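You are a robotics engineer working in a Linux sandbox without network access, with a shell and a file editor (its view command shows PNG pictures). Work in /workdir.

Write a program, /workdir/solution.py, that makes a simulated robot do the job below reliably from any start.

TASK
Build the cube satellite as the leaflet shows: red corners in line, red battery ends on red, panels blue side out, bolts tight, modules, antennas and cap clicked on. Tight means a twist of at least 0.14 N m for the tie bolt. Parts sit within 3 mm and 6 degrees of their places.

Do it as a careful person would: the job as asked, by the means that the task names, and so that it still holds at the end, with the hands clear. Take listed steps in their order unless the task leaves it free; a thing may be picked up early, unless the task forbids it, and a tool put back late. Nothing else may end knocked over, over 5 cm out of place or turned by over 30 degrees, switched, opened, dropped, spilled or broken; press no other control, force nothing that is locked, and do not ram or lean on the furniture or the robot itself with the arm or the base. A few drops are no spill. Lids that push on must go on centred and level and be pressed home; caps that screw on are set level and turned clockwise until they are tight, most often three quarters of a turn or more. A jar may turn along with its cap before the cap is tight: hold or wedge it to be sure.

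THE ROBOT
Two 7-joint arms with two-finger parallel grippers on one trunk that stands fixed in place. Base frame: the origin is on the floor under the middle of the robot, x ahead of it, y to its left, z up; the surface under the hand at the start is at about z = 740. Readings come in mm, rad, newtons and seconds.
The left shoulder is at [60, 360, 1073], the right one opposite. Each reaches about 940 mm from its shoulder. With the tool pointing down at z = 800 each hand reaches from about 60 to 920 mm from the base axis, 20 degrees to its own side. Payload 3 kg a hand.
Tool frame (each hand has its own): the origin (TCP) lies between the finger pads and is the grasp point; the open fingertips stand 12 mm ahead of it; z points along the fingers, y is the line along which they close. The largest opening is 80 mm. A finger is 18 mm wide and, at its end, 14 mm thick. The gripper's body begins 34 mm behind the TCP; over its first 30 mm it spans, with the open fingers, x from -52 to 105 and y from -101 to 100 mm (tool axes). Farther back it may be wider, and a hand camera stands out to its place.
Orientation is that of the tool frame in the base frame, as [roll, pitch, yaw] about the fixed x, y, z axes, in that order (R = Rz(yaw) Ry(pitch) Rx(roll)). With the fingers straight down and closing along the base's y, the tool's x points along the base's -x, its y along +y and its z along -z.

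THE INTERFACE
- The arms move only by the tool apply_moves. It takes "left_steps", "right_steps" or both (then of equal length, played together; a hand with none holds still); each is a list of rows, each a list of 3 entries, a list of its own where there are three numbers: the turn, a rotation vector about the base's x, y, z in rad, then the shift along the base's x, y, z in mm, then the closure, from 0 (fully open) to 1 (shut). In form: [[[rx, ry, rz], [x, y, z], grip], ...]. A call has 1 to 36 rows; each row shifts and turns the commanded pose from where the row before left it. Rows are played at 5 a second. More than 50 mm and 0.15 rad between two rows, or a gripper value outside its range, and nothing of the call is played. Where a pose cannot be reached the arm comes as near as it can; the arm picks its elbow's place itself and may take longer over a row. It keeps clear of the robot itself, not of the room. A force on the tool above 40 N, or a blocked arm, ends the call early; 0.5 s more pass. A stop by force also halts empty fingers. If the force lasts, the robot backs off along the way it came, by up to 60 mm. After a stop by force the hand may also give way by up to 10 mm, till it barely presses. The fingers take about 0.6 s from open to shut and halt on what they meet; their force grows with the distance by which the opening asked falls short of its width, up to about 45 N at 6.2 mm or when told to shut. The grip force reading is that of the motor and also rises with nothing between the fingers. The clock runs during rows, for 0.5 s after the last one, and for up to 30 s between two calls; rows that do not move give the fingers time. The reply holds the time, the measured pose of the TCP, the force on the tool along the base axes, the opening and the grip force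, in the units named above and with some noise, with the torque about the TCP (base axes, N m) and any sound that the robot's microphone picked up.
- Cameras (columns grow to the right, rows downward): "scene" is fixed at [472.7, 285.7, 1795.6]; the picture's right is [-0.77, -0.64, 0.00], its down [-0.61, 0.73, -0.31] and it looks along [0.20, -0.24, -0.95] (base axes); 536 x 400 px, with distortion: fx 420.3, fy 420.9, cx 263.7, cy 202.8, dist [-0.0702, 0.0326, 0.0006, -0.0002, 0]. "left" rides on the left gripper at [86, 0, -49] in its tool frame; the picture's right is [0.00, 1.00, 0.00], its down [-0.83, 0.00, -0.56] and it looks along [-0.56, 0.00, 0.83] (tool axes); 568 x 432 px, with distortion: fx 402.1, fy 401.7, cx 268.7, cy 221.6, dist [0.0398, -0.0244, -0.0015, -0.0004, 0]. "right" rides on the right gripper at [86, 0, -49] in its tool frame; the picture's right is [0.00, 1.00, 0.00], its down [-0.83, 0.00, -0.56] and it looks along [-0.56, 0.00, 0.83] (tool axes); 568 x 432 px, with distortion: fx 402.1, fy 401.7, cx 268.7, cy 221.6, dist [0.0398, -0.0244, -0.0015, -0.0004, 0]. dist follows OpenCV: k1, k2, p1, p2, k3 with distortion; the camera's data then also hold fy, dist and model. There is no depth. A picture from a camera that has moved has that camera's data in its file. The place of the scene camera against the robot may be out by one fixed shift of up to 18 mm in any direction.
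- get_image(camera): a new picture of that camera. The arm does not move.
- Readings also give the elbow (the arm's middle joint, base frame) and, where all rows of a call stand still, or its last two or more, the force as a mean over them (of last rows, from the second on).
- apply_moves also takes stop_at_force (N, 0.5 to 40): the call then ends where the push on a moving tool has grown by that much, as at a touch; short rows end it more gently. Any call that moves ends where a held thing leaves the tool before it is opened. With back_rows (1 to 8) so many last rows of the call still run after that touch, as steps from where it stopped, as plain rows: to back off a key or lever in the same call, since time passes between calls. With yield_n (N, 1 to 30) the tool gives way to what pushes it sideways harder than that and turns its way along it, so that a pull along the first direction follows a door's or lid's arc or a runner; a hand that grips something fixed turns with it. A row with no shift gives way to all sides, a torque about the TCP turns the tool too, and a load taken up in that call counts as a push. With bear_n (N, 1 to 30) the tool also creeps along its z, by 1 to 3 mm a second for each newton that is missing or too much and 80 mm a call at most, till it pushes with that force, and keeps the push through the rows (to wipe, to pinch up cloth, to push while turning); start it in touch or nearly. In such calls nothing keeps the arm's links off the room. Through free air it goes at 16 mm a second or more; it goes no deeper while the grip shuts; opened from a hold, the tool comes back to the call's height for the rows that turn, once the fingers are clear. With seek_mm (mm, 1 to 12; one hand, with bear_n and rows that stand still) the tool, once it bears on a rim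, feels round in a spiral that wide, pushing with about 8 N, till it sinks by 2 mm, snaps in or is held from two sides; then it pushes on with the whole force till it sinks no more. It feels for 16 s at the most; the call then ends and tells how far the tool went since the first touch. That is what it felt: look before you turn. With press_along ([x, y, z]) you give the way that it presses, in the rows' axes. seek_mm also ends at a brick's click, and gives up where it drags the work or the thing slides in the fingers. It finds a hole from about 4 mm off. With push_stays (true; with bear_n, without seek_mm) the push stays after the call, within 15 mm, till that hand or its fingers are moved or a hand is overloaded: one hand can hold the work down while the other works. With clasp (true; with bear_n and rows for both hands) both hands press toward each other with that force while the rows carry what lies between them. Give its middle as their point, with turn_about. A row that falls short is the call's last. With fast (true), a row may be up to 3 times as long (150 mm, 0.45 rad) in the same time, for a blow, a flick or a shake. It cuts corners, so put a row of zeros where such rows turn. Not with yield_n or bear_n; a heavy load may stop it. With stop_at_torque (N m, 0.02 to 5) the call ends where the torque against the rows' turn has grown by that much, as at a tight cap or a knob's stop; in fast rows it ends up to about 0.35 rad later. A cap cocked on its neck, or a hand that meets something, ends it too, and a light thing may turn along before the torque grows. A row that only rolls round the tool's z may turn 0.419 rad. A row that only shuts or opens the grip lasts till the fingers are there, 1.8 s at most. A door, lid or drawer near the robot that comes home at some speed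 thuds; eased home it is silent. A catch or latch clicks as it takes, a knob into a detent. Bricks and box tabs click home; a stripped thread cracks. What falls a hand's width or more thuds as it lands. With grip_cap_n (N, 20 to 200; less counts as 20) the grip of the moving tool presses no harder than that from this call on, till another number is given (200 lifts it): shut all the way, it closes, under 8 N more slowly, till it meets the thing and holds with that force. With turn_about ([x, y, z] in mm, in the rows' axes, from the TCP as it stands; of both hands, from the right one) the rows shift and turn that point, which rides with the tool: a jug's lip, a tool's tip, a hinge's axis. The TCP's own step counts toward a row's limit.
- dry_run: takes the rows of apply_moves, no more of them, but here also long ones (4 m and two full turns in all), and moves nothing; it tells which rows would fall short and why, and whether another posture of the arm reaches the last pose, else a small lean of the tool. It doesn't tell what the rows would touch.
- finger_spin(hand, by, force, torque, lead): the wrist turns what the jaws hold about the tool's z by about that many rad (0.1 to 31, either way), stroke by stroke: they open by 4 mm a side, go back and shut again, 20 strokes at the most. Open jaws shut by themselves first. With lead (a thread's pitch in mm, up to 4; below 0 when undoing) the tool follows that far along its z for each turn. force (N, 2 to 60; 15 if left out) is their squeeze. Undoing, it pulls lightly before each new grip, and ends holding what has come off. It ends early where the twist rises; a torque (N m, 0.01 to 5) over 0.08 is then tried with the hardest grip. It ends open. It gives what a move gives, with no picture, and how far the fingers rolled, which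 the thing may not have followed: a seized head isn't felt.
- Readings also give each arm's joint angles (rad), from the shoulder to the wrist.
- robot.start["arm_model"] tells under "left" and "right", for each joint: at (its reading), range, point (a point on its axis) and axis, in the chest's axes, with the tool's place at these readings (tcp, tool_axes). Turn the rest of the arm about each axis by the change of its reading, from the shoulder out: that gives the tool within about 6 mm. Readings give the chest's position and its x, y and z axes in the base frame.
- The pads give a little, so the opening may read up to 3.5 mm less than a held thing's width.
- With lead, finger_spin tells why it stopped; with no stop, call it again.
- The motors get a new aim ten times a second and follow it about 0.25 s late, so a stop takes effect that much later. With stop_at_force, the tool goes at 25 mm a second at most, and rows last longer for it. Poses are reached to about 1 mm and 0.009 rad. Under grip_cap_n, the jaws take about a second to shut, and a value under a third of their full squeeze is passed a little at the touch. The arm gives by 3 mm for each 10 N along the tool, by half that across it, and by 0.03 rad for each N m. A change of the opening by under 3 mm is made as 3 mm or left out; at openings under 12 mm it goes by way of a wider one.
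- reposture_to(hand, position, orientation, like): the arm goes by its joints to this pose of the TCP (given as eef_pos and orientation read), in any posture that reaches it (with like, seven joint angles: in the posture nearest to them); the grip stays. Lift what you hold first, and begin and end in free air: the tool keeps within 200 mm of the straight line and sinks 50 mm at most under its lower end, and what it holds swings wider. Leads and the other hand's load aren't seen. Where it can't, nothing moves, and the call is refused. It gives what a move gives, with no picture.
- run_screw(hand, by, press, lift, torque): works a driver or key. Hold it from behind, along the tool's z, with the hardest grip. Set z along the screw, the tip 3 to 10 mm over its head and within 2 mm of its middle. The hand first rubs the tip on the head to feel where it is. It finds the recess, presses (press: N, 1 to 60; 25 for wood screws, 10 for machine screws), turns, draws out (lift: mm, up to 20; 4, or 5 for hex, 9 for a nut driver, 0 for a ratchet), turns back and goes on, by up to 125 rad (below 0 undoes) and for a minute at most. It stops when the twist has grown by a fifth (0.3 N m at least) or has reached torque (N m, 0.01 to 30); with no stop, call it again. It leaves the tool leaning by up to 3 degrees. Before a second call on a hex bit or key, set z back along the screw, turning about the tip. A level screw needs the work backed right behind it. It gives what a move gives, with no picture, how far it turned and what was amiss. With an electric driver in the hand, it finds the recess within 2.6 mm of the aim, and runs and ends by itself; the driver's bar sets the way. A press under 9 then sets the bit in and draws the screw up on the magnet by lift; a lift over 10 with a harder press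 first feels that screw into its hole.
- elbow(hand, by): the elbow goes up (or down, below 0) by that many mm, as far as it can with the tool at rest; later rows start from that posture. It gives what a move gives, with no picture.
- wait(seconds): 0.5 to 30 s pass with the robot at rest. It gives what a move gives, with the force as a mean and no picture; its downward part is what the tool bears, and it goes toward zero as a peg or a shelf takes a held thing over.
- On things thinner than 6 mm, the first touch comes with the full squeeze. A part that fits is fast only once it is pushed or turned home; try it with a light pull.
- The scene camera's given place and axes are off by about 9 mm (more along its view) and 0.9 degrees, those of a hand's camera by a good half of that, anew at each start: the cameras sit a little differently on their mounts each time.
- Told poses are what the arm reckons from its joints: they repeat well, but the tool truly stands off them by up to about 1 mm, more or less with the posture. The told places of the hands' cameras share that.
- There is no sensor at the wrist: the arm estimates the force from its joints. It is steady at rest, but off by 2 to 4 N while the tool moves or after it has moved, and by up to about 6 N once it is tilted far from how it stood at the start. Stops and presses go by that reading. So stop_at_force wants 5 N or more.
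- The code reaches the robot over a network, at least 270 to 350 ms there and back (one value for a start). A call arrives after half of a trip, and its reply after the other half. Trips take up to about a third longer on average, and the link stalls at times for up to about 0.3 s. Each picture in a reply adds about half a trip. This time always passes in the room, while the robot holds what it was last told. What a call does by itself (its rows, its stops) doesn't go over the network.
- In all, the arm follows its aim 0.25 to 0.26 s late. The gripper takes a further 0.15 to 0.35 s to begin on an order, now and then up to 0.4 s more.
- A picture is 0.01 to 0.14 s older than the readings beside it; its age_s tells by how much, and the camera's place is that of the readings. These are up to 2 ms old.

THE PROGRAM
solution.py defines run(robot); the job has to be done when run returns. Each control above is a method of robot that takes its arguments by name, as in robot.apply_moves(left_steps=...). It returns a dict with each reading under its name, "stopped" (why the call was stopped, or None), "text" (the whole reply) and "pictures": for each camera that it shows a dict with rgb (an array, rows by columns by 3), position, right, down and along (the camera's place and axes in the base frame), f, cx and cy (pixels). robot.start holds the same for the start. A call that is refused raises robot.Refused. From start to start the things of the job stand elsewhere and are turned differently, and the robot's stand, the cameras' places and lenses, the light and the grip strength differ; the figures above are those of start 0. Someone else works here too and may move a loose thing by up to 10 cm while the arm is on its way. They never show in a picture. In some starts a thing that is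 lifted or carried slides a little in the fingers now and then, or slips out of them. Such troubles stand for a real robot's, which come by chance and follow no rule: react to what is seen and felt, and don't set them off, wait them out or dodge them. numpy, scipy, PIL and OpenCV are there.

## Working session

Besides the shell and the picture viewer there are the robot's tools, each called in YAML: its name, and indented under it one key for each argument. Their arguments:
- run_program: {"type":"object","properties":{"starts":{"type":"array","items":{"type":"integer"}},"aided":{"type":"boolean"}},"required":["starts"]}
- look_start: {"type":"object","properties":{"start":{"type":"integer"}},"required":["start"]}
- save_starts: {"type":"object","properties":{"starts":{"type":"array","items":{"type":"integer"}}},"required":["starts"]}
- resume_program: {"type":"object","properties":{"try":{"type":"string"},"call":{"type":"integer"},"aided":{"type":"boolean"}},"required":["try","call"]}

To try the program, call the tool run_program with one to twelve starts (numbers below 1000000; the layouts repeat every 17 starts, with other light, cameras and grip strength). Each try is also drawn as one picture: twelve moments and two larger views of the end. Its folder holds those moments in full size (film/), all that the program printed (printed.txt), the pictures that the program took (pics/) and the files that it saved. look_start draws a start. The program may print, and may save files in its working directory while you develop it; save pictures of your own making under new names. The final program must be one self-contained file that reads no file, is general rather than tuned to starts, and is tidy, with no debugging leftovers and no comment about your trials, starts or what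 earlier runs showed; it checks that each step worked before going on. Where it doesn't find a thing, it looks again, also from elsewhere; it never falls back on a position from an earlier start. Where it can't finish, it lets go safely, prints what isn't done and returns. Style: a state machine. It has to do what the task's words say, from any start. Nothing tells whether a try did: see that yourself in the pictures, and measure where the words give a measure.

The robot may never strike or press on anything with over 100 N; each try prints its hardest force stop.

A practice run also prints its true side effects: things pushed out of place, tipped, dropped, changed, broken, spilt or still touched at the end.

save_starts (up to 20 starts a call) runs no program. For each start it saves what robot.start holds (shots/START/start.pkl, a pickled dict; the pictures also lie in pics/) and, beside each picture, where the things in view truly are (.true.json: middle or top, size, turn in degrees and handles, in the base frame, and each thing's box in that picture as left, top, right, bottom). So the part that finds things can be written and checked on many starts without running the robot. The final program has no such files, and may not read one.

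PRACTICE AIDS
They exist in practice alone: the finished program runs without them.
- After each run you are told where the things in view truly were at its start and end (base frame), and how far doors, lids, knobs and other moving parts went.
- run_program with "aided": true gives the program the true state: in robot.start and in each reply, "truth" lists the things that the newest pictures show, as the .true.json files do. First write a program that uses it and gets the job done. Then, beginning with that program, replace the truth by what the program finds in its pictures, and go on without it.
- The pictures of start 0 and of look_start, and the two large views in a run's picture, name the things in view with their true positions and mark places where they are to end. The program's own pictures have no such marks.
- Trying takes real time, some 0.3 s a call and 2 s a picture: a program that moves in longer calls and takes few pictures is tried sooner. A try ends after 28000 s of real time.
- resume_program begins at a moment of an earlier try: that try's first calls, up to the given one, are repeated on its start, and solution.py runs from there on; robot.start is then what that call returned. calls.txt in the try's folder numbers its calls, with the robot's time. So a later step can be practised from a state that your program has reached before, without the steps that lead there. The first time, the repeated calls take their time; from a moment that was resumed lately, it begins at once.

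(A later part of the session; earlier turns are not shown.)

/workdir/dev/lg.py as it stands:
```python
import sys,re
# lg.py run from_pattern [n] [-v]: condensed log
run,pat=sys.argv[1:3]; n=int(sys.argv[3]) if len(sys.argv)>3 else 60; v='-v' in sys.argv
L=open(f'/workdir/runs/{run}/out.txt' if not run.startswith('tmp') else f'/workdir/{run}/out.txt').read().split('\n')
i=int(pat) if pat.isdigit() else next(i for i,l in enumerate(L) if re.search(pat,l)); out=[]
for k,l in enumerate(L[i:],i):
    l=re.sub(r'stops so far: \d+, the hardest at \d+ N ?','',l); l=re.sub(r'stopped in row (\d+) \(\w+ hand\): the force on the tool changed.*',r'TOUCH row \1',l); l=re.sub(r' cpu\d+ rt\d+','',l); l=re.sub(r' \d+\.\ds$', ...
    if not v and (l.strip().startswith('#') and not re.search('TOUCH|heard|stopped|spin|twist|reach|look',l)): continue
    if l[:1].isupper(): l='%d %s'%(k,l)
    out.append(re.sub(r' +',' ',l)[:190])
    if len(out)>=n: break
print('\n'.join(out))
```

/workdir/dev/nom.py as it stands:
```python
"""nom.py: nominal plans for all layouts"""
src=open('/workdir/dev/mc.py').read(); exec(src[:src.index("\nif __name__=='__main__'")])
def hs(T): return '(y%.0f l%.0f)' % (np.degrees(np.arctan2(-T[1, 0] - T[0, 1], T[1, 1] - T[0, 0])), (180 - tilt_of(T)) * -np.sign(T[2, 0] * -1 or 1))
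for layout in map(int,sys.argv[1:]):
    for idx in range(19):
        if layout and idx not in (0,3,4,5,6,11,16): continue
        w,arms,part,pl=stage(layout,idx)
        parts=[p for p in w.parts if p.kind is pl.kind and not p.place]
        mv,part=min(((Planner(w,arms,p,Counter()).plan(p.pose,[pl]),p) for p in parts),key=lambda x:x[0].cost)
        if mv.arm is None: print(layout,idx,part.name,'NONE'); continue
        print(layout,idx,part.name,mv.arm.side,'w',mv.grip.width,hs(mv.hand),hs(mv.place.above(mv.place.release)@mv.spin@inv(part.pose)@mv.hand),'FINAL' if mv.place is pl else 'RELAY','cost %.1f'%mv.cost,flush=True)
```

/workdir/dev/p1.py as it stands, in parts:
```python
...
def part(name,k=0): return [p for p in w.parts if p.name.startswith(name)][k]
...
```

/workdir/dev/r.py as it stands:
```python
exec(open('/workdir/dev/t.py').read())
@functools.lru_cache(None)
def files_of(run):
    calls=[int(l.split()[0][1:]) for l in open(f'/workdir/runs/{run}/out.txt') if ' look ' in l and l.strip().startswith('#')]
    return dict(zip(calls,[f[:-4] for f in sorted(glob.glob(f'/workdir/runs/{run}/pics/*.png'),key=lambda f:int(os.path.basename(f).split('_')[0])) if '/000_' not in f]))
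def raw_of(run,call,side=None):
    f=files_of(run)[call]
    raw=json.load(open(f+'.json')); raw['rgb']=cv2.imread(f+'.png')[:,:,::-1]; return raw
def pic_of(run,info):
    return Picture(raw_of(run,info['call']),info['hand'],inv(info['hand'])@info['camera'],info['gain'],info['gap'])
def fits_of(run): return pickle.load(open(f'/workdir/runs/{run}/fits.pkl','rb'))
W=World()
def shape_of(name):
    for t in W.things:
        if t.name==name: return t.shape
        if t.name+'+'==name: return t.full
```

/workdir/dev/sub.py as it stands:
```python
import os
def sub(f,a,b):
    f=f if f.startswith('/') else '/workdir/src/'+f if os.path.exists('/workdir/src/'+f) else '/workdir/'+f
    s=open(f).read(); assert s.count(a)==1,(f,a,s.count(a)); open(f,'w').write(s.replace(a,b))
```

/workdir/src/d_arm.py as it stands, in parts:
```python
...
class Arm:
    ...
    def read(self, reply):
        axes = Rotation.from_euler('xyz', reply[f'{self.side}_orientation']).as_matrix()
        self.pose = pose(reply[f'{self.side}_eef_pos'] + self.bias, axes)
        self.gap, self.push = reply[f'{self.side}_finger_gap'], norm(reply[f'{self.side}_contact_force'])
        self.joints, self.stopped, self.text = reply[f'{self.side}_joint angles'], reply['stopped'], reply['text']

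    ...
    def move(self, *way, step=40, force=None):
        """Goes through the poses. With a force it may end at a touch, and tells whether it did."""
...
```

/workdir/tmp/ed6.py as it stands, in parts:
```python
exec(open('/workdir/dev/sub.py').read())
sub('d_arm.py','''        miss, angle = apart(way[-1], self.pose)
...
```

```bash
cd /workdir && time python3 dev/nom.py 0 2>&1 | tail -25; cat dev/mc.py | head -60
```

```text
0 0 yellow deck left w 11.8 (y-95 l-0) (y-90 l-0) FINAL cost 0.3
0 1 cell left w 18 (y-90 l-0) (y-90 l-0) FINAL cost 1.1
0 2 cell left w 64 (y-0 l-0) (y0 l-0) RELAY cost 3.3
0 3 green deck left w 20 (y-77 l-0) (y-90 l-0) FINAL cost 0.3
0 4 orange module left w 30 (y3 l-25) (y0 l-25) FINAL cost 5.4
0 5 blue deck left w 20 (y-98 l-0) (y-90 l-0) FINAL cost 0.3
0 6 purple module left w 30 (y157 l10) (y-0 l10) FINAL cost 0.5
0 7 panel right w 2 (y-89 l36) (y180 l36) FINAL cost 3.9
0 8 panel right w 70.4 (y-0 l3) (y180 l6) RELAY cost 8.3
0 9 panel right w 70.4 (y180 l14) (y180 l12) FINAL cost 1.0
0 10 panel right w 70.4 (y180 l26) (y-90 l24) FINAL cost 2.8
0 11 top plate left w 23.6 (y-1 l-0) (y0 l-0) FINAL cost 0.0
0 12 bolt left w 19.4 (y60 l7) (y-135 l6) FINAL cost 0.4
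0 13 bolt left w 19.4 (y-150 l12) (y165 l12) FINAL cost 0.9
0 14 bolt right w 19.4 (y0 l6) (y-150 l6) FINAL cost 0.4
0 15 bolt right w 19.4 (y0 l18) (y-150 l18) FINAL cost 1.0
0 16 cap right w 29 (y-30 l20) (y-150 l20) FINAL cost 1.2
0 17 antenna right w 4 (y45 l29) (y-150 l30) FINAL cost 2.3
0 18 antenna right w 4 (y-15 l12) (y-150 l12) FINAL cost 0.6
"""mc.py kind n [seed]: can the planner recover a part dropped along its way?"""
import os; os.environ['OMP_NUM_THREADS']=os.environ['OPENBLAS_NUM_THREADS']='1'
src=open('/workdir/dev/mock.py').read(); exec(src[:src.index("if __name__")]); P=lambda *a:0; NOW=dict(call=0)
def ps(T): return '(%.0f %.0f %.0f y%.0f t%.0f)' % (*T[:3, 3], yaw_of(T), tilt_of(T))
IDX=dict(cell=1,cell2=2,orange=4,purple=6,cap=16,antenna=17,antenna2=18,yellow=0,green=3,blue=5,top=11,bolt=12)
_m={}
def stage(layout,idx):
    Mock.pic=lambda s,h:dict(rgb=np.ones((2,2,3)))
    m=Mock(layout,0,layout); w=m.w
    for t in w.things: t.seen_at(t.pose)
    w.mark_area()
    for pl in w.places[:idx]:
        p=next(q for q in w.parts if q.kind is pl.kind and not q.place); p.seen_at(pl.pose); p.place=pl
    pl=w.places[idx]; part=next(q for q in w.parts if q.kind is pl.kind and not q.place)
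    return w,list(m.arms.values()),part,pl
def dropped(w,part,pl,rng):
    g=w.ground(part); a,b=part.last_seen,pl.pose[:3,3]
    while True:
        p=np.array([630,100,0]); c=(a+(p-a)*rng.uniform(0,1) if rng.random()<.7 else p+(b-p)*rng.uniform(0,.6))+np.r_[rng.normal(0,18,2),0]
        if part.shape.radius>45: c=a+(b-a)*rng.uniform(.2,.8)+np.r_[rng.normal(0,20,2),0]
        rests=part.kind.rests[1:] if part.name in('antenna','bolt') else part.kind.rests
        R=at(yaw=rng.uniform(0,360))@rests[rng.integers(len(rests))]; R=part.kind.lying(shifted(R,c-placed(R,part.shape.centre)),TABLE)
        d=turn(UP*rng.uniform(0,7))@X
        for k in range(40):
            T=shifted(R,d*k)
            if g.lift(part.shape,T,.3)<.31 and w.is_vacant(part.shape,T,part) and T[0,3]>565: return T
def chain(w,arms,part,pl):
    log=[]; part0=part
    for k in range(6):
        part=part0; mv=Planner(w,arms,part,Counter()).plan(part.pose,[pl]); how=''
        if mv.arm is None:
            j=Job.__new__(Job); j.world=w; j.part=part; j.todo=[pl]; j.barred=Counter(); j.hands=type('H',(),dict(arms=arms))
            part,mv=next((x for x in j.ways_out() if x[1].arm and x[1].place is not pl),(part,NO_MOVE)); how='aside '+('rough ' if mv.grip and mv.grip.rough else '')+('other ' if part is not part0 else '')
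        if mv.arm is None: return False,log
        if mv.place is pl: return True,log
        part.seen_at(mv.place.pose@mv.spin)
        if not mv.place.host:
            rest=max(part.kind.rests+[r@s for r in part.kind.rests for s in part.kind.spins],key=lambda r:r[2,:3]@part.pose[2,:3]); u=part.pose[:3,:3]@rest[2,:3]
            part.seen_at(part.kind.lying(pose(part.pose[:3,3],turn(unit(np.cross(u,UP))*np.arccos(np.clip(u[2],-1,1)))@part.pose[:3,:3]),TABLE))
        log.append(how+ps(part.pose))
    return False,log
if __name__=='__main__':
    name,n=sys.argv[1],int(sys.argv[2]); rng=np.random.default_rng(int((sys.argv+[0])[3])); bad=0; ts=[]; steps=[]
    for k in range(n):
        layout=k%17; w,arms,part,pl=stage(layout,IDX[name])
        if len(sys.argv)<5: part.seen_at(dropped(w,part,pl,rng))
        T=part.pose; t=time.time(); ok,log=chain(w,arms,part,pl); ts.append(time.time()-t); steps.append(len(log)); os.environ.get('V') and print('  ',ok,ps(T),log,'%.0fs'%ts[-1],flush=True)
        if not ok: bad+=1; print('  fail',layout,ps(T),placed(T,part.shape.centre).round(0),T[2,:3].round(1),log,flush=True)
    print(name,'failed',bad,'of',n,'time mean %.1f max %.1f'%(np.mean(ts),max(ts)),'steps',np.bincount(steps))
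real	0m14.054s
user	0m13.555s
sys	0m0.300s
```

```bash
cd /workdir && ls tmp/src_033 && diff tmp/src_033/h_job.py src/h_job.py
```

```text
a_geometry.py
b_shapes.py
c_vision.py
d_arm.py
e_parts.py
f_world.py
g_hands.py
h_job.py
41a42,46
>     @property
>     def open_places(self):
>         """The places that are left in the leaflet's first open step."""
>         return [place for place in self.todo if place.kind is self.todo[0].kind]
> 
172,185c177,182
<         """Looks for the part on the table, and then on top of the other things."""
<         part, shape = self.part, self.part.shape
<         part.pose = None
<         scene = self.world.scene()
<         for spot in self.likely_spots(part):
<             pictures = list(self.hands.views_of(spot, 240))
<             for options in ({}, {'split': True}, {'freedom': LOOSE, 'levels': TABLE + np.arange(4, 125, 11)}):
<                 fits = search(pictures, shape, part.kind.rests, scene, **options)
<                 for fit in [fit for fit in fits if self.world.is_vacant(shape, fit.pose)][:3]:
<                     freer = track(pictures, shape, fit.pose, scene, LOOSE)
<                     fit = right_way_up(pictures, shape, freer if merit(freer) > merit(fit) + 0.08 else fit, scene)
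<                     if is_sure(fit, shape) and self.world.is_vacant(shape, fit.pose):
<                         part.seen_at(fit.pose)
<                         return self.choose
---
>         self.part.pose = None
>         for spot in self.likely_spots(self.part):
>             where = self.world.find_in(list(self.hands.views_of(spot, 240)), self.part.kind)
>             if where is not None:
>                 self.part.seen_at(where)
>                 return self.choose
187c184
<         raise Mishap(f'the {part.name} is not in sight')
---
>         raise Mishap(f'the {self.part.name} is not in sight')
205,206c202,203
<             for place in self.todo:
<                 height = place.height_of(self.part) if place.kind is kind else None
---
>             for place in self.open_places:
>                 height = place.height_of(self.part)
217c214,215
<         plans = [(self.planner(part).plan(part.pose, self.todo[0]), part) for part in strays or parts]
---
>         places = self.open_places if strays else self.todo[:1]
>         plans = [(self.planner(part).plan(part.pose, places), part) for part in strays or parts]
223,229c221,226
<         world, part, place = self.world, self.part, self.todo[0]
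<         planner = self.planner(part)
<         yield from ((part, move) for move in planner.moves_aside() if planner.plan(move.place.pose, place).arm)
<         for other in world.parts:
<             is_near = other.pose is not None and norm(other.last_seen - part.last_seen) < 90 + other.shape.radius
<             if (is_near and other is not part and not other.place and not world.holder_of(other)
<                     and self.planner(part, ignored=other).plan(part.pose, place).arm):
---
>         part, places, planner = self.part, self.open_places, self.planner(self.part)
>         others = [other for other in self.world.parts if other is not part and other.pose is not None and not other.place]
>         yield from ((part, move) for move in planner.moves_aside() if planner.plan(move.place.pose, places).arm)
>         for other in others:
>             if (norm(other.last_seen - part.last_seen) < 90 + other.shape.radius and not self.world.holder_of(other)
>                     and self.planner(part, ignored=other).plan(part.pose, places).arm):
232c229,230
<         yield from ((part, move) for move in moves if planner.plan(move.place.pose, place).arm)
---
>         yield from ((part, move) for move in moves if planner.plan(move.place.pose, places).arm)
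>         yield from ((other, self.planner(other).plan(other.pose, places[:1])) for other in others if other.kind is part.kind)
235,239c233,252
<         for self.part, self.move in self.ways_out():
<             return self.approach
<         self.part.pose = None
<         self.tries += 2
<         raise Mishap(f'no grip takes the {self.part.name} to its place')
---
>         for part, move in self.ways_out():
>             if move.arm:
>                 self.part, self.move = part, move
>                 return self.approach
>         return self.drag
> 
>     def drag(self):
>         """Draws a part that no grip gets at into the open, with the shut fingers resting on it."""
>         arm, hand, shift = next(self.planner(self.part).drags(), [None] * 3)
>         self.tries += 1
>         if arm is None:
>             self.part.pose = None
>             self.tries += 2
>             raise Mishap(f'no grip takes the {self.part.name} to its place')
>         self.hands.travel(arm, shifted(hand, UP * 20), 0)
>         self.part.pose, self.part.last_seen = None, self.part.last_seen + shift
>         if arm.move(shifted(hand, -UP * 10), step=2.5, force=TOUCH):
>             arm.wipe(shift, NUDGE)
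>         arm.rise(HOVER, step=10)
>         return self.locate
282,283c295,299
<         arm.move(shifted(hand, UP * (HOVER - 8)), step=10)
<         touched = arm.move(hand, step=5, force=TOUCH + 1)
---
>         back = unit(UP - hand[2, 1] * hand[:3, 1])  # Upward, but square to the line on which the jaws close.
>         arm.move(shifted(hand, back * (HOVER - 8)), step=10)
>         touched = arm.move(shifted(hand, back * 3 * grip.thin), step=5, force=TOUCH + 1)
>         if grip.thin and not touched:
>             arm.move(shifted(hand, back * -5), step=1, force=TOUCH)
286c302
<         if touched:
---
>         if touched and not grip.thin:
301c317
<         return self.bring if part.shape.radius < 45 and self.move.place in self.todo else self.carry
---
>         return self.bring if part.shape.radius < 60 and self.move.place.host else self.carry
304,311c320,328
<         """Takes a small part to the jig low over the open table, where a fall does no harm."""
<         arm, load = self.arm, (self.part.shape, self.held)
<         where = arm.aim @ self.held
<         front = self.world.jig.pose[:2, 3] - (140, 0)
<         hand = shifted(arm.aim, np.append(front - where[:2, 3], TABLE + 24 - self.part.shape.lowest(where)))
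<         hand = shifted(hand, UP * max(self.world.ground().headroom(hand, 0, load), 0))
<         if np.isfinite(arm.strain(hand)):
<             self.hands.travel(arm, hand, 0, load, step=20)
---
>         """Takes a small part out to the open strip before the jig, and low along it, where a fall does no harm."""
>         arm, shape, load = self.arm, self.part.shape, (self.part.shape, self.held)
>         strip = self.world.jig.pose[0, 3] - 140
>         for hand, step in ((arm.aim, 40), (self.hand_at(0), 20)):
>             where = hand @ self.held
>             hand = shifted(hand, (strip - placed(where, shape.centre)[0], 0, TABLE + 24 - shape.lowest(where)))
>             hand = shifted(hand, UP * max(self.world.ground().headroom(hand, 0, load), 0))
>             if np.isfinite(arm.strain(hand)):
>                 self.hands.travel(arm, hand, 0, load, step)
397,398c414
<         seat = place.pose @ self.move.spin if part.pose is None else min(
<             place.pose @ part.kind.spins, key=lambda where: apart(where, part.pose)[1])
---
>         seat = place.pose @ self.move.spin if part.pose is None else part.kind.unspun(place.pose, part.pose)
```

```bash
cd /workdir && cat src/c_vision.py
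```

```text
# ------------------------------------------------------------------ vision

MOUNT = pose((86, 0, -49), np.array([[0, 1, 0], [-0.8269, 0, -0.5624], [-0.5624, 0, 0.8269]]).T)
Fit = namedtuple('Fit', 'pose edges colour count')

# How freely a fit may shift (mm) and turn (rad) a thing along its frame's axes.
STANDING = (20, 20, 0.05, 0.001, 0.001, 0.5)
CLOSE_UP = (20, 20, 1.3, 0.002, 0.002, 0.5)
UNCALIBRATED = (20, 20, 6, 0.015, 0.015, 0.5)
LOOSE = (20, 20, 10, 0.2, 0.2, 0.5)
LEANING = (2, 2, 0.2, 0.05, 0.05, 0.04)
SETTLED = (2, 2, 1.5, 0.03, 0.03, 0.03)
FIXED = (1.2, 1.2, 0.5, 0.002, 0.002, 0.003)
GRIPPED = (0.5, 0.1, 0.5, 0.012, 0.012, 0.01)
SLID = (5, 0.1, 6, 0.012, 0.12, 0.02)
PADS = (2, 2, 2, 0.005, 0.005, 0.005)


def merit(fit):
    return (fit.edges + 0.5 * fit.colour) * min(1, fit.count / 24)


def is_sure(fit, shape):
    return merit(fit) >= shape.sure and fit.edges > 0.55 and fit.count > 0.15 * len(shape.edge)


def confirms(fit, shape, expected, within=3.5):
    """Whether a fit is good enough; less will do where it lies just as expected."""
    miss = norm(placed(fit.pose, shape.centre) - placed(expected, shape.centre))
    return is_sure(fit, shape) or (merit(fit) > 0.7 and fit.edges > 0.45 and miss < within)


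@functools.lru_cache(maxsize=None)
def fingers(gap):
    """Both fingers at this opening, in the tool's frame."""
    steps = ((14, (-5, 12)), (16.4, (-9, -5)), (20, (-15, -9)), (26, (-34, -15)))
    return Body([box(8.75, (side * gap / 2, side * (gap / 2 + thickness)), z)
                 for side in (1, -1) for thickness, z in steps])


def ramp(values, middle, width):
    return np.clip((values - middle) / width + 0.5, 0, 1)


class Picture:
    """A hand camera's picture without distortion and colour cast."""

    def __init__(self, raw, hand, mount, gain, gap=None):
        self.raw, self.mount, self.gap = raw, mount, gap
        self.focal = np.array([raw['f'], raw.get('fy', raw['f'])])
        self.centre = np.array([raw['cx'], raw['cy']])
        self.size = np.array(raw['rgb'].shape[1::-1])
        lens = np.diag([*self.focal, 1])
        lens[:2, 2] = self.centre
        maps = cv2.initUndistortRectifyMap(lens, np.array(raw.get('dist', np.zeros(5)), float), None,
                                           lens, tuple(map(int, self.size)), cv2.CV_32FC1)
        self.valid = ((maps[0] > 3) & (maps[0] < self.size[0] - 4)
                      & (maps[1] > 3) & (maps[1] < self.size[1] - 4))
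        rgb = cv2.remap(np.float32(raw['rgb']), *maps, cv2.INTER_CUBIC, borderMode=cv2.BORDER_REPLICATE)
        rgb = np.maximum(rgb, 0) * np.float32(gain)
        self.rgb = cv2.GaussianBlur(rgb / max(60, float(np.median(rgb[::8, ::8]))), (0, 0), 0.6)
        self.maps = {}
        self.taken_from(hand)

    def taken_from(self, hand):
        self.hand, self.camera = hand, hand @ self.mount
        self.eye, self.axes = self.camera[:3, 3], self.camera[:3, :3]
        self.hiders = [] if self.gap is None else [(fingers(round(self.gap) + 6), hand, 2)]

    def project(self, points):
        local = (points - self.eye) @ self.axes
        depth = np.maximum(local[..., 2:], 1)
        return local[..., :2] / depth * self.focal + self.centre, depth[..., 0]

    def ray(self, pixel):
        return self.axes @ np.append((pixel - self.centre) / self.focal, 1)

    def sample(self, image, pixels):
        """The nearest values of an image, 0 outside the picture."""
        u = np.clip(pixels[..., 0] + 0.5, 0, self.size[0] - 1).astype(int)
        v = np.clip(pixels[..., 1] + 0.5, 0, self.size[1] - 1).astype(int)
        return image[v, u] * self.valid[v, u]

    def sees(self, points, scene):
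        """Which points lie in the picture with nothing of the scene before them."""
        shown = self.sample(self.valid, self.project(points)[0])
        for body, where, grow in self.hiders + [(*s, -0.15) for s in scene]:
            back = inv(where)
            eye, rays = placed(back, self.eye), (points - self.eye) @ where[:3, :3]
            test = shown & (norm(np.cross(unit(rays), body.centre - eye), axis=1) < body.radius + 4)
            if test.any():
                reach = 1 - 0.8 / norm(rays[test], axis=1)
                shown[test] = body.first_hit(eye, rays[test], grow) > reach
        return shown

    def hsv(self):
        return cv2.split(cv2.cvtColor(self.rgb, cv2.COLOR_RGB2HSV))

    def colour(self, name):
        """How much each pixel is of that colour, from 0 to 1."""
        if name not in self.maps:
            hue, saturation, value = self.hsv
            if name == 'dark':
                self.maps[name] = 1 - ramp(value, 0.62, 0.2)
            elif name == 'even':
                root = cv2.GaussianBlur(np.sqrt(self.rgb), (0, 0), 1.2)
                slope = np.hypot(cv2.Sobel(root, -1, 1, 0), cv2.Sobel(root, -1, 0, 1)).max(2) / 8
                self.maps[name] = 1 - ramp(slope, 2.5 * np.median(slope) + 0.002, 0.001)
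            elif name == 'plain':
                self.maps[name] = 1 - ramp(saturation, 0.33, 0.15) * ramp(value, 0.3, 0.1)
            else:
                middle, width, least = HUES[name]
                least *= 1 - 0.45 * ramp(value, 1.45, 0.5)  # Glare bleaches a colour.
                self.maps[name] = (ramp(saturation, least, 0.15) * ramp(value, 0.12, 0.08)
                                   * (1 - ramp(abs((hue - middle + 180) % 360 - 180), width, 6)))
                if name == 'navy':
                    self.maps[name] = np.maximum(self.maps[name], self.colour('dark'))
        return self.maps[name]

    def flow(self, blur):
        """The smoothed direction of the edges, as the cosine and sine of twice their angle."""
        if blur not in self.maps:
            root = np.sqrt(self.rgb)
            gx, gy = cv2.Sobel(root, -1, 1, 0, scale=1 / 8), cv2.Sobel(root, -1, 0, 1, scale=1 / 8)
            xx, yy, xy = (cv2.transform(m, np.ones((1, 3))) for m in (gx * gx, gy * gy, gx * gy))
            weight = max(1, 0.6 * blur) / (xx + yy + 0.03 ** 2)
            self.maps[blur] = [cv2.GaussianBlur(m * weight, (0, 0), blur) for m in (yy - xx, -2 * xy)]
        return self.maps[blur]

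    def patches(self, colour, split):
        """Yields middle and area in pixels of each patch of a colour; with split also of its halves."""
        mask = np.uint8(self.colour(colour) > 0.5)
        if colour in ('dark', 'even'):
            mask = cv2.morphologyEx(mask, cv2.MORPH_OPEN, np.ones((7, 7), np.uint8))
        else:
            mask = cv2.morphologyEx(mask, cv2.MORPH_CLOSE, np.ones((7, 7), np.uint8))
        count, labels, stats, middles = cv2.connectedComponentsWithStats(mask)
        for label in range(1, count):
            yield middles[label], stats[label, cv2.CC_STAT_AREA]
            if split and stats[label, cv2.CC_STAT_AREA] > 400:
                pixels = np.argwhere(labels == label)[:, ::-1]
                offsets = pixels - middles[label]
                for axis, side in itertools.product(np.linalg.eigh(offsets.T @ offsets)[1].T, (1, -1)):
                    half = pixels[side * offsets @ axis > 0]
                    yield half.mean(0), len(half)


class Edges:
    """The picture's edges that lie across a shape's visible edge points."""

    def __init__(self, picture, shape, where, scene, reach):
        points, along = shape.outline(where, picture.eye)
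        shown = picture.sees(points, [(shape, where)] + scene)
        self.points, along = points[shown], along[shown]
        pixels, depth = picture.project(self.points)
        tangent = unit(picture.project(self.points + 0.2 * along)[0] - pixels)
        normal = tangent[:, ::-1] * (-1, 1)
        # Pixels along the normal for each mm that a point moves.
        self.gain = np.c_[normal * picture.focal, -(normal * (pixels - picture.centre)).sum(1)]
        self.gain = self.gain / depth[:, None] @ picture.axes.T
        steps = np.arange(-reach - 1, reach + 1.1, 0.5)
        self.strength = self.offset = np.zeros((len(pixels), len(steps) - 4))
        if not len(pixels):
            return
        profile = 0
        for side in (-1.5, 0, 1.5):
            grid = np.float32((pixels + side * tangent)[:, None] + normal[:, None] * steps[:, None])
            profile += cv2.remap(picture.rgb, grid[..., 0], grid[..., 1], cv2.INTER_CUBIC,
                                 borderMode=cv2.BORDER_REPLICATE) / 3
        slope = norm(profile[:, 2:] - profile[:, :-2], axis=2)
        before, here, after = slope[:, :-2], slope[:, 1:-1], slope[:, 2:]
        contrast = here / (0.4 + profile[:, 2:-2].mean(2))
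        self.strength = np.sqrt(contrast) * ((here > before) & (here >= after) & (contrast > 0.03))
        self.offset = steps[2:-2] + 0.25 * (before - after) / np.minimum(before - 2 * here + after, -1e-9)

    def misses(self, shift, width):
        """Distance to the likeliest edge once the points have shifted, and its weight."""
        miss = self.offset - shift[:, None]
        best = (self.strength / (1 + (miss / width) ** 2)).argmax(1)
        rows = np.arange(len(best))
        miss, strength = miss[rows, best], self.strength[rows, best]
        return miss * (strength > 0), np.minimum(strength / 0.3, 1) / (1 + (miss / width) ** 2) ** 2

    def slopes(self, frame):
        """Pixels for each shift along and turn about the frame's axes."""
        axes = frame[:3, :3]
        return np.c_[self.gain @ axes, np.cross(self.points - frame[:3, 3], self.gain) @ axes]

    def matched(self):
        return ((self.strength > 0) & (abs(self.offset) < 1)).any(1)


def solve(edges, slopes, so_far, freedom, widths):
    """The step that best lays the points on the edges, held back by freedom."""
    stiffness = 4 / np.square(freedom)
    step = np.zeros(len(freedom))
    for width in widths:
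        matrix, vector = np.diag(stiffness), -stiffness * (so_far + step)
        for some, slope in zip(edges, slopes):
            miss, weight = some.misses(slope @ step, width)
            matrix += slope.T * weight @ slope
            vector += slope.T @ (weight * miss)
        step += np.linalg.solve(matrix, vector)
    return step


def judge(pictures, shape, where, scene):
    """How well the edges and the colours of a shape at this pose show in the pictures."""
    matched, shares = [], {}
    points, normals = placed(where, shape.face), shape.normal @ where[:3, :3].T
    for picture in pictures:
        matched.extend(Edges(picture, shape, where, scene, 2).matched())
        shown = (unit(picture.eye - points) * normals).sum(1) > 0.2
        shown[shown] = picture.sees(points[shown], [(shape, where)] + scene)
        pixels = picture.project(points)[0]
        for name in set(shape.face_colour[shown]):
            shares.setdefault(name, []).extend(
                picture.sample(picture.colour(name), pixels[shown & (shape.face_colour == name)]))
    shares = [np.mean(values) for values in shares.values() if len(values) >= 4]
    return Fit(where, np.mean(matched or [0]), np.mean(shares or [0.5]), len(matched))


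def refine(pictures, shape, where, scene, freedom, frame=None, reaches=(7, 4, 2), prior=None):
    """Fits a shape to the edges near a pose. The freedom counts from prior, in frame."""
    prior = where if prior is None else prior
    frame = pose(prior[:3, 3]) if frame is None else frame
    local = inv(frame) @ where @ inv(prior) @ frame
    twist = np.r_[local[:3, 3], turn_of(local[:3, :3])]
    for reach in reaches:
        edges = [Edges(picture, shape, where, scene, reach) for picture in pictures]
        pivot = shifted(frame, frame[:3, :3] @ twist[:3])
        twist += solve(edges, [some.slopes(pivot) for some in edges], twist, freedom,
                       np.geomspace(0.7 * reach, max(0.7, 0.25 * reach), 4))
        where = nudged(prior, twist, frame)
    return judge(pictures, shape, where, scene)


def rough_scores(picture, shape, poses, blur):
    """A quick measure of agreement for many poses at once."""
    local = np.float32(inv(picture.camera) @ poses)
    axes, origin = local[:, :3, :3].transpose(0, 2, 1), local[:, None, :3, 3]
    eye = -(axes @ origin.transpose(0, 2, 1))[..., 0]

    def facing(points, normals):
        return eye @ normals.T > (points * normals).sum(1)

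    def flatten(points):
        return points[..., :2] / np.maximum(points[..., 2:], 1)

    some = np.linspace(0, len(shape.edge) - 1, min(len(shape.edge), 220)).astype(int)
    points, along = np.float32(shape.edge[some]) @ axes + origin, np.float32(shape.along[some]) @ axes
    rounded = shape.side[some] != 0
    points[:, rounded] += shape.side[some][rounded, None] * unit(
        np.cross(along[:, rounded], points[:, rounded]))
    shown = facing(shape.edge[some], shape.flanks[0][some]) | facing(shape.edge[some], shape.flanks[1][some])
    flat = flatten(points)
    du, dv = (along[..., k] - flat[..., k] * along[..., 2] for k in (0, 1))
    cosine, sine = (picture.sample(m, flat * picture.focal + picture.centre) for m in picture.flow(blur))
    agreement = (cosine * (du * du - dv * dv) + sine * 2 * du * dv) / (du * du + dv * dv + 1e-6)
    score = (agreement * shown).sum(1) / (shown.sum(1) + 1)
    names = set(shape.face_colour)
    for name in names:
        some = np.flatnonzero(shape.face_colour == name)
        some = some[np.linspace(0, len(some) - 1, min(len(some), 50)).astype(int)]
        pixels = flatten(np.float32(shape.face[some]) @ axes + origin) * picture.focal + picture.centre
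        shown = facing(shape.face[some], shape.normal[some])
        share = (picture.sample(picture.colour(name), pixels) * shown).sum(1) + 0.5
        score += 0.7 * share / (shown.sum(1) + 1) / len(names)
    return score


def scattered(poses, shape, spread_by, frame, random):
    """Each pose and many at random around it, spread along and about the frame's axes."""
    poses = np.repeat(poses, 40, axis=0)
    twists = random.normal(size=(len(poses), 6)) * spread_by
    twists[::40] = 0
    if frame is None:
        pivots = poses[:, :3, :3] @ shape.centre + poses[:, :3, 3]
    else:
        twists, pivots = twists @ np.kron(np.eye(2), frame[:3, :3].T), frame[:3, 3]
    turns = turn(twists[:, 3:])
    poses[:, :3, :3] = turns @ poses[:, :3, :3]
    poses[:, :3, 3] = (turns @ (poses[:, :3, 3] - pivots)[..., None])[..., 0] + pivots + twists[:, :3]
    return poses


def best_guesses(pictures, shape, poses, spread_by, frame=None):
    """Scatters poses around the best ones, ever closer, and returns a few different ones."""
    random = np.random.default_rng(0)
    probes = shape.edge[::len(shape.edge) // 8]
    for blur, count, scale in ((5, 12, 1), (5, 8, 0.6), (2, 8, 0.35), (2, 6, 0.2), (1, 3, 0)):
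        scores = sum(rough_scores(picture, shape, poses, blur) for picture in pictures)
        marks = probes @ poses[:, :3, :3].transpose(0, 2, 1) + poses[:, None, :3, 3]
        best = []
        while len(best) < count and np.isfinite(scores).any():
            index = scores.argmax()
            best.append(poses[index])
            scores[norm(marks - marks[index], axis=2).mean(1) < 0.02 * blur * shape.radius + 1] = -np.inf
        poses = scattered(best, shape, np.multiply(spread_by, scale), frame, random)
    return best


def track(pictures, shape, where, scene, freedom, frame=None):
    """The best fit of a shape that is known to be near a pose."""
    spread_by = np.minimum(freedom, (4, 4, 4, 0.12, 0.12, 0.08))
    guesses = [where] + best_guesses(pictures, shape, np.array([where] * 6), spread_by, frame)
    return max((refine(pictures, shape, guess, scene, freedom, frame, (4, 2, 2), where)
                for guess in guesses), key=merit)


def in_fingers(pictures, shape, expected, scene):
    """The pose of a held thing. It may have slid between the pads or, if it is long, swung about their line.

    Both show in the edges that run along that line, so these count most.
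    """
    hand = pictures[0].hand
    closing = unit(hand[:3, 1] * (1, 1, 0))
    frame = pose(hand[:3, 3], np.transpose([np.cross(closing, UP), closing, UP]))

    def rated(where, doubt):
        where = refine(pictures, shape, where, scene, GRIPPED, frame, (4, 2, 2)).pose
        edges = [Edges(picture, shape, where, scene, 2) for picture in pictures]
        weights = np.concatenate([some.misses(np.zeros(len(some.points)), 1)[1] for some in edges])
        telling = abs(unit(np.vstack([some.gain for some in edges])) @ closing) < 0.7
        means = [(weights[group].sum() + 8) / (group.sum() + 16) for group in (telling, ~telling)]
        return 0.7 * means[0] + 0.3 * means[1] - doubt, where

    swings = np.arange(-7.5, 8, 1.5) if hand[2, 3] - shape.lowest(expected) > 50 else [0]
    best = 0.3, expected
    for slide in (0, -2, -4, -6, -8, 2):
        if not slide or best[0] < 0.72:
            starts = [(nudged(expected, np.array([0, 0, slide, 0, np.radians(swing), 0]), frame),
                       0.015 * abs(swing) + 0.15 * bool(slide)) for swing in swings]
            best = max(best, *(rated(*start) for start in starts), key=lambda rating: rating[0])
    if best[0] < 0.55:
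        far_off = rated(track(pictures, shape, expected, scene, SLID, frame).pose, 0.2)
        best = max(best, far_off, key=lambda rating: rating[0])
    return best[1]


def search(pictures, shape, rests, scene, freedom=STANDING, levels=(TABLE,), split=False):
    """Fits of a shape to each fitting patch of its key colour, the best first.

    rests are the poses in which it may lie on one of the levels, but for place and yaw.
    With split it is also found where it touches something of the same colour.
    """
    fits, tried = [], []
    spread_by = np.minimum(freedom, [0.07 * shape.radius + 1.5] * 2 + [3, 0.15, 0.15, 0.09])
    yaws = np.array([at(yaw=yaw) for yaw in range(0, 360, 10)])
    for picture in pictures:
        for pixel, area in picture.patches(shape.key, split):
            ray, poses = picture.ray(pixel), []
            for rest, anchor, level in itertools.product(rests, shape.anchors, levels):
                depth = (level + placed(rest, anchor)[2] - picture.eye[2]) / min(ray[2], -1e-3)
                if 40 < depth < 700 and 0.2 < area * depth ** 2 / picture.focal.prod() / shape.area < 3:
                    spot = picture.eye + depth * ray
                    turned = yaws @ rest
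                    turned[:, :3, 3] = spot - turned[:, :3, :3] @ anchor
                    poses.extend(turned)
            if not poses or any(norm(spot - other) < 8 for other in tried):
                continue
            tried.append(spot)
            fit = max((refine(pictures, shape, guess, scene, freedom)
                       for guess in best_guesses(pictures, shape, np.array(poses), spread_by)), key=merit)
            if fit.edges > 0.35 and fit.count > 0.1 * len(shape.edge):
                fits.append(max(fit, track(pictures, shape, fit.pose, scene, freedom), key=merit))
    return sorted(fits, key=merit, reverse=True)


def right_way_up(pictures, shape, fit, scene):
    """The fit or its twin upside down, whichever has more speaking for it."""
    flipped = fit.pose @ pose(shape.centre) @ at(pitch=180) @ pose(-shape.centre)
    twin = refine(pictures, shape, flipped, scene, SETTLED, reaches=(4, 2))
    return max(fit, twin, key=lambda fit: (fit.edges - 0.5) * fit.count / len(shape.edge) + fit.colour)


def calibrate(sightings, jig):
    """The camera's true mount and the jig's pose.

    A sighting is a shape, its pose before the camera, and the hand's pose; None for what rides on the hand.
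    """
    def unpack(x):
        return MOUNT @ pose(x[:3], turn(x[3:6] / 500)), jig @ at(*x[6:])

    def misses(x):
        mount, where = unpack(x)
        result = [x / (10, 10, 10, 10, 10, 10, 99, 99, 0.3, 99)]
        for shape, seen, hand in sightings:
            expected = inv(mount) if hand is None else inv(hand @ mount) @ where
            a, b = placed(seen, shape.marks), placed(expected, shape.marks)
            result.append((unit(a) - unit(b)).ravel() * (1500 if hand is None else 600))
        return np.concatenate(result)

    return unpack(least_squares(misses, np.zeros(10), loss='soft_l1').x)
```

```bash
cd /workdir && python3 - <<'E'
exec(open('/workdir/dev/sub.py').read())
sub('h_job.py',"return self.bring if part.shape.radius < 60 and self.move.place.host else self.carry","return self.bring if part.shape.radius < 60 and self.move.place in self.todo else self.carry")
E
for s in 101 102 103 104 105 106 107 108 109 110 111 112; do echo -n "$s: "; grep -h "blocked" runs/033_start$s/printed.txt | cut -c1-330; done; python3 dev/lg.py 033_start109 "TAKE_STOCK" 5; grep -n "LOCATE\|MISHAP\|blue" runs/033_start109/out.txt | cut -c1-170 | head -40
```

```text
101: t1970 rt3695 blocked None | mishaps {}
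102: t1782 rt3157 blocked None | mishaps {'top plate:the top plate is not where it was': 1}
103: t1722 rt3297 blocked {'purple': 1} | mishaps {}
104: t1807 rt3116 blocked {'antenna': 5} | mishaps {'cell:stopped in row 19 (left hand): the held thing': 1, 'antenna:stopped in row 23 (right hand): the held thin': 1}
105: t1809 rt3415 blocked {'orange': 2, 'purple': 1, 'antenna': 1} | mishaps {'cap:the cap is not where it was': 1, 'antenna:stopped in row 23 (right hand): the held thin': 1}
106: t1354 rt2493 blocked None | mishaps {'panel:stopped in row 14 (right hand): the held thin': 1, 'panel:no grip takes the panel to its place': 5}
107: t1781 rt3106 blocked {'antenna': 1} | mishaps {}
108: t1861 rt3468 blocked {'purple': 2} | mishaps {'top plate:stopped in row 6 (left hand): the held thing ': 1}
109: t2250 rt3814 blocked None | mishaps {'blue deck:the blue deck is not in sight': 2}
110: t1977 rt3470 blocked {'purple': 5, 'panel': 1} | mishaps {'green deck:stopped in row 5 (left hand): the held thing ': 1, 'blue deck:the blue deck is not where it was': 1, 'purple module:stopped in row 17 (left hand): the held thing': 1}
111: t1838 rt3440 blocked None | mishaps {}
112: t1844 rt3259 blocked {'panel': 2, 'cap': 1} | mishaps {}
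100 TAKE_STOCK t102 tries 0 
 #44 look l (609.5 -41.3 955.6 y-37 l12)
 [87] search cradle+ (630.3 -69.5 739.9 y0.2 t90.0) e0.71 c0.84 n288
 [87] search cradle+ (630.2 -69.5 740.0 y0.1 t90.0) e0.70 c0.84 n288
 #47 look r (700.5 -128.0 997.5 y20 l12)
86:    [79] search blue deck (870.4 263.0 740.1 y6.8 t0.1) e0.91 c0.97 n218 0.4s
93:    [83] search blue deck (871.4 262.7 740.1 y6.9 t0.1) e0.92 c0.85 n144 0.2s
98:    [85] search blue deck (870.4 262.2 739.9 y6.9 t0.1) e0.91 c0.93 n660 0.5s
126:   blue deck (870.4 262.2 739.9 y6.9 t0.1)
394:  plan blue deck (870.4 262.2 739.9 y6.9 t0.1) left cost 3.1 w 36 pick (889.2 264.5 766.0 y7 l-18) put (789.1 99.8 844.1 y0 l-18) to (770.2 99.8 818.0 y0.1 t0.0) FINA
395:APPROACH t341 cpu48 rt612 tries 0 blue deck
398:    [183] track blue deck (871.3 261.7 740.2 y6.9 t0.1) e0.81 c0.78 n518 d[ 0.9 -0.5  0.3] 0.3s
399:PICK t346 cpu48 rt620 tries 0 blue deck
405:CARRY t354 cpu48 rt629 tries 0 blue deck
407:ALIGN t357 cpu48 rt634 tries 0 blue deck
411:    [184] track blue deck inhand d[-0.2  0.   0.3] a[-0.1  0.  -0. ] e0.76 n424 0.3s
414:LOWER t359 cpu49 rt643 tries 0 blue deck
418:RELEASE t364 cpu49 rt655 tries 0 blue deck
422:CHECK t369 cpu49 rt677 tries 0.5 blue deck
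425:    [190] track blue deck (770.0 103.3 818.5 y3.8 t5.2) e0.20 c0.50 n498 d[-0.3  3.5  0.7] 0.3s
429:    [195] track blue deck (764.3 102.9 820.3 y2.3 t2.3) e0.19 c0.46 n1074 d[-6.   3.   2.5] 0.5s
433:    [200] track blue deck (769.9 102.9 818.4 y3.2 t5.8) e0.19 c0.32 n1667 d[-0.3  3.1  0.6] 0.6s
437:    [205] track blue deck (767.7 100.7 818.3 y0.8 t4.3) e0.17 c0.30 n2290 d[-2.5  0.9  0.4] 1.0s
438:LOCATE t388 cpu54 rt719 tries 0.5 blue deck
445:    [208] search blue deck (919.3 -184.8 746.6 y114.7 t30.5) e0.38 c0.00 n327 2.0s
446:    [209] track blue deck (917.5 -183.5 741.1 y118.8 t34.6) e0.37 c0.00 n314 d[-1.8  1.3 -5.4] 0.4s
449:    [211] search blue deck (731.0 95.2 735.9 y-88.9 t21.7) e0.46 c0.67 n236 0.3s
456:    [214] search blue deck (726.1 85.9 727.5 y-64.5 t27.9) e0.58 c0.68 n139 0.4s
460:    [215] search blue deck (695.3 129.9 732.4 y-166.2 t26.9) e0.64 c0.46 n78 0.4s
468:    [218] search blue deck (732.4 98.5 748.1 y-34.5 t24.6) e0.40 c0.55 n708 2.8s
474:    [220] search blue deck (915.8 -183.2 741.9 y81.7 t37.9) e0.46 c0.00 n155 0.4s
479:    [222] search blue deck (708.2 132.7 735.9 y-121.0 t18.9) e0.54 c0.79 n187 0.5s
496:    [229] search blue deck (1251.2 -122.1 733.2 y-144.7 t27.9) e0.70 c0.51 n46 0.3s
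504:    [232] search blue deck (710.6 98.9 732.6 y-140.5 t24.9) e0.46 c0.62 n179 0.5s
511:    [235] search blue deck (1253.5 136.0 732.4 y-53.2 t27.3) e0.61 c0.65 n196 0.4s
512:    [235] search blue deck (1241.6 283.8 737.1 y-165.4 t29.3) e0.85 c0.50 n13 0.4s
517:    [237] search blue deck (729.6 134.8 743.5 y-58.5 t10.3) e0.55 c0.58 n345 0.5s
526:    [241] search blue deck (1282.3 265.6 739.3 y-162.2 t24.3) e0.43 c0.75 n44 0.2s
529:    [242] search blue deck (722.3 128.4 743.9 y-71.0 t17.3) e0.53 c0.25 n251 0.6s
530:    [242] search blue deck (920.8 -142.2 744.7 y-92.3 t21.0) e0.47 c0.03 n123 0.6s
534:    [243] search blue deck (742.5 118.4 752.5 y-75.0 t17.7) e0.53 c0.59 n214 0.5s
543:    [247] search blue deck (1242.9 -403.1 735.9 y154.4 t28.8) e0.75 c0.10 n85 0.6s
546:    [248] search blue deck (731.7 109.4 743.1 y-59.1 t30.5) e0.48 c0.50 n31 0.4s
547:  !! MISHAP Mishap the blue deck is not in sight
548:RECOVER t614 cpu92 rt1050 tries 4.5 blue deck
```

```bash
cd /workdir && sed -n 394,437p runs/033_start109/out.txt | cut -c1-200; sed -n 547,720p runs/033_start109/out.txt | grep -v "#\|search" | cut -c1-200 | head -50; cat dev/pc.py
```

```text
  plan blue deck (870.4 262.2 739.9 y6.9 t0.1) left cost 3.1 w 36 pick (889.2 264.5 766.0 y7 l-18) put (789.1 99.8 844.1 y0 l-18) to (770.2 99.8 818.0 y0.1 t0.0) FINAL
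APPROACH t341 cpu48 rt612 tries 0 blue deck
      #168 l n10 (888.5 264.7 810.0 y7 l-18) gap 39.0 gf 0 F [0, -1, 2]
      #169 look l (888.5 264.7 810.0 y7 l-18)
    [183] track blue deck (871.3 261.7 740.2 y6.9 t0.1) e0.81 c0.78 n518 d[ 0.9 -0.5  0.3] 0.3s
PICK t346 cpu48 rt620 tries 0 blue deck
      #170 l n2 (890.2 263.9 803.2 y7 l-18) gap 39.0 gf 0 F [-1, 1, 0]
      #171 l n9 f7 (889.9 264.1 766.5 y7 l-18) gap 39.0 gf 0 F [1, 1, 0]
      #172 l n3 (889.8 264.2 766.3 y7 l-18) gap 35.5 gf 29 F [0, -1, 0]
      #173 l n2 (890.1 264.1 774.4 y7 l-18) gap 35.5 gf 29 F [1, -1, 0]
  held (871.8 261.9 748.2 y6.9 t0.3) in hand [20.81 -0.    3.85] feeler 0
CARRY t354 cpu48 rt629 tries 0 blue deck
      #174 l n11 (788.3 99.6 866.0 y-0 l-18) gap 35.5 gf 29 F [0, 0, -1]
ALIGN t357 cpu48 rt634 tries 0 blue deck
      #175 look l (788.3 99.6 866.0 y-0 l-18)
      #176 l n3 (788.5 99.8 857.4 y0 l-18) gap 35.5 gf 29 F [-2, 0, 0]
      #177 look l (788.5 99.8 857.4 y0 l-18)
    [184] track blue deck inhand d[-0.2  0.   0.3] a[-0.1  0.  -0. ] e0.76 n424 0.3s
    [185] track None (770.5 99.3 762.2 y0.1 t0.0) e0.62 c0.80 n128 d[ 0.3 -0.5  0.2] 0.2s
  held (769.7 99.8 831.6 y-0.0 t0.3) in hand [20.94  0.01  3.44] feeler 0
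LOWER t359 cpu49 rt643 tries 0 blue deck
      #178 l n4 (789.5 99.5 850.9 y0 l-18) gap 35.5 gf 30 F [0, 0, 0]
      #179 l n8 f6 (789.7 99.4 844.5 y0 l-18) gap 35.5 gf 29 F [-1, 1, 1] stopped in row 7 (left hand): the force on the tool changed by as much as was asked; the commanded pose now lies on the row's 
  lowered in h 0.6
RELEASE t364 cpu49 rt655 tries 0 blue deck
      #180 l n3 (789.6 99.4 844.7 y0 l-18) gap 40.5 gf 0 F [0, 2, 2]
      #181 l n4 (789.5 99.7 858.8 y0 l-18) gap 40.9 gf 0 F [0, 0, -1]
      #182 l n3 (789.7 99.6 889.0 y0 l-18) gap 40.9 gf 0 F [0, 1, 0]
CHECK t369 cpu49 rt677 tries 0.5 blue deck
      #183 look l (789.7 99.6 889.0 y0 l-18)
    [186] track None (770.2 99.7 762.0 y0.1 t0.0) e0.38 c0.50 n8 d[ 0. -0.  0.] 0.2s
    [190] track blue deck (770.0 103.3 818.5 y3.8 t5.2) e0.20 c0.50 n498 d[-0.3  3.5  0.7] 0.3s
      #184 l n8 (762.6 111.7 945.1 y-20 l4) gap 41.6 gf 0 F [1, 0, 0]
      #185 look l (762.6 111.7 945.1 y-20 l4)
    [191] track None (770.5 98.5 762.0 y0.1 t0.0) e0.64 c0.59 n308 d[ 0.3 -1.2 -0. ] 0.2s
    [195] track blue deck (764.3 102.9 820.3 y2.3 t2.3) e0.19 c0.46 n1074 d[-6.   3.   2.5] 0.5s
      #186 l n12 (767.1 109.6 945.3 y45 l12) gap 42.2 gf 0 F [1, -1, -1]
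      #187 look l (767.1 109.6 945.3 y45 l12)
    [196] track None (770.1 99.5 762.0 y0.1 t0.0) e0.39 c0.15 n207 d[-0.  -0.3  0. ] 0.2s
    [200] track blue deck (769.9 102.9 818.4 y3.2 t5.8) e0.19 c0.32 n1667 d[-0.3  3.1  0.6] 0.6s
      #188 l n21 (780.0 96.9 944.7 y-85 l12) gap 42.9 gf 0 F [1, -1, 0] q [ 0.3  1.   0.2  0.9 -0.3  1.4 -1. ]
      #189 look l (780.0 96.9 944.7 y-85 l12)
    [201] track None (769.9 100.2 762.0 y0.1 t0.0) e0.76 c0.34 n259 d[-0.2  0.4  0. ] 0.2s
    [205] track blue deck (767.7 100.7 818.3 y0.8 t4.3) e0.17 c0.30 n2290 d[-2.5  0.9  0.4] 1.0s
  !! MISHAP Mishap the blue deck is not in sight
RECOVER t614 cpu92 rt1050 tries 4.5 blue deck
  snap 279
CHOOSE t616 cpu92 rt1052 tries 4.5 blue deck
LOCATE t616 cpu92 rt1052 tries 4.5 blue deck
    [250] track blue deck (932.9 -239.4 739.9 y-136.9 t0.6) e0.46 c0.00 n70 d[ 0.6 -0.9 -0.1] 0.5s
    [252] track blue deck (1276.6 222.6 736.0 y133.0 t28.5) e0.48 c0.19 n289 d[-2.3 -3.4 -4.1] 0.4s
    [255] track blue deck (923.9 -225.4 735.0 y-138.6 t3.8) e0.59 c0.00 n39 d[ 7.4 -7.8 -4.9] 0.3s
    [257] track blue deck (932.9 -239.4 739.9 y-136.9 t0.6) e0.46 c0.00 n70 d[ 0.6 -0.9 -0.1] 0.3s
    [259] track blue deck (1276.6 222.6 736.0 y133.0 t28.5) e0.48 c0.19 n289 d[-2.3 -3.4 -4.1] 0.2s
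    [262] track blue deck (1200.5 232.9 763.7 y50.9 t29.4) e0.55 c0.07 n243 d[-5.6 -0.8  1.3] 0.2s
  !! MISHAP Mishap the blue deck is not in sight
RECOVER t781 cpu116 rt1301 tries 8.5 blue deck
  snap 353
CHOOSE t784 cpu116 rt1304 tries 8.5 blue deck
LOCATE t784 cpu116 rt1304 tries 8.5 blue deck
    [299] track blue deck (701.8 107.8 779.9 y-67.4 t53.1) e0.85 c0.84 n1631 d[ 0.7 -0.7  1.7] 0.4s
  rests (701.8 107.8 779.9 y-67.4 t53.1) vs seat [-80.2   3.4 -44.5] 83.2 fast False
  snap 359
CHOOSE t796 cpu130 rt1339 tries 8.5 blue deck
  plan blue deck (701.8 107.8 779.9 y-67.4 t53.1) left cost 2.4 w 20 pick (689.4 90.1 795.5 y23 l-33) put (782.2 101.0 841.8 y90 l20) to (770.2 99.8 818.0 y0.1 t0.0) FINAL
APPROACH t796 cpu130 rt1339 tries 8.5 blue deck
    [301] track blue deck (702.4 108.0 781.4 y-67.4 t53.1) e0.88 c0.80 n485 d[0.5 0.1 1.6] 0.3s
PICK t817 cpu131 rt1362 tries 8.5 blue deck
  held (702.1 108.0 788.7 y-67.1 t53.0) in hand [-1.79 12.    7.73] feeler 0
CARRY t825 cpu131 rt1375 tries 8.5 blue deck
ALIGN t829 cpu131 rt1385 tries 8.5 blue deck
    [302] track blue deck inhand d[ 0.3 -0.   0. ] a[-0.4  0.  -0. ] e0.83 n566 0.3s
    [303] track None (770.5 99.9 762.2 y0.1 t0.0) e0.91 c0.78 n294 d[0.3 0.1 0.2] 0.2s
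  held (770.4 100.6 831.2 y0.2 t0.4) in hand [-2.08 11.93  7.67] feeler 0
LOWER t831 cpu131 rt1392 tries 8.5 blue deck
  lowered in h -0.3
RELEASE t837 cpu131 rt1409 tries 8.5 blue deck
CHECK t841 cpu131 rt1419 tries 9 blue deck
    [304] track None (770.7 100.1 762.2 y0.2 t0.0) e0.94 c0.44 n232 d[0.5 0.3 0.2] 0.2s
    [308] track blue deck (770.7 99.6 818.0 y0.2 t0.1) e0.90 c0.89 n384 d[ 0. -0.  0.] 0.1s
  rests (770.7 99.6 817.9 y0.1 t0.0) vs seat [ 0.5 -0.1 -0.1] 0.0 fast False
  snap 376
CHOOSE t841 cpu132 rt1421 tries 9 blue deck
ACCEPT t841 cpu132 rt1421 tries 9 blue deck
  snap 376
CHOOSE t841 cpu132 rt1421 tries 0 blue deck
  plan purple module (599.8 -231.7 740.0 y-20.6 t0.1) left cost 0.5 w 30 pick (598.3 -231.1 759.4 y159 l10) put (745.8 99.7 842.9 y0 l10) to (744.2 99.7 821.5 y0.1 t0.0) FINAL
APPROACH t841 cpu132 rt1421 tries 0 purple module
    [309] track purple module (600.1 -231.7 741.2 y-20.7 t0.1) e1.00 c1.00 n127 d[ 0.3 -0.1  1.1] 0.2s
PICK t853 cpu132 rt1434 tries 0 purple module
"""pc.py RUN call...: raw pictures side by side"""
exec(open('/workdir/dev/r.py').read())
run=sys.argv[1]; ims=[np.ascontiguousarray(raw_of(run,int(c))['rgb'][::-1,::-1]) for c in sys.argv[2:]]
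show(ims,min(len(ims),2))
```

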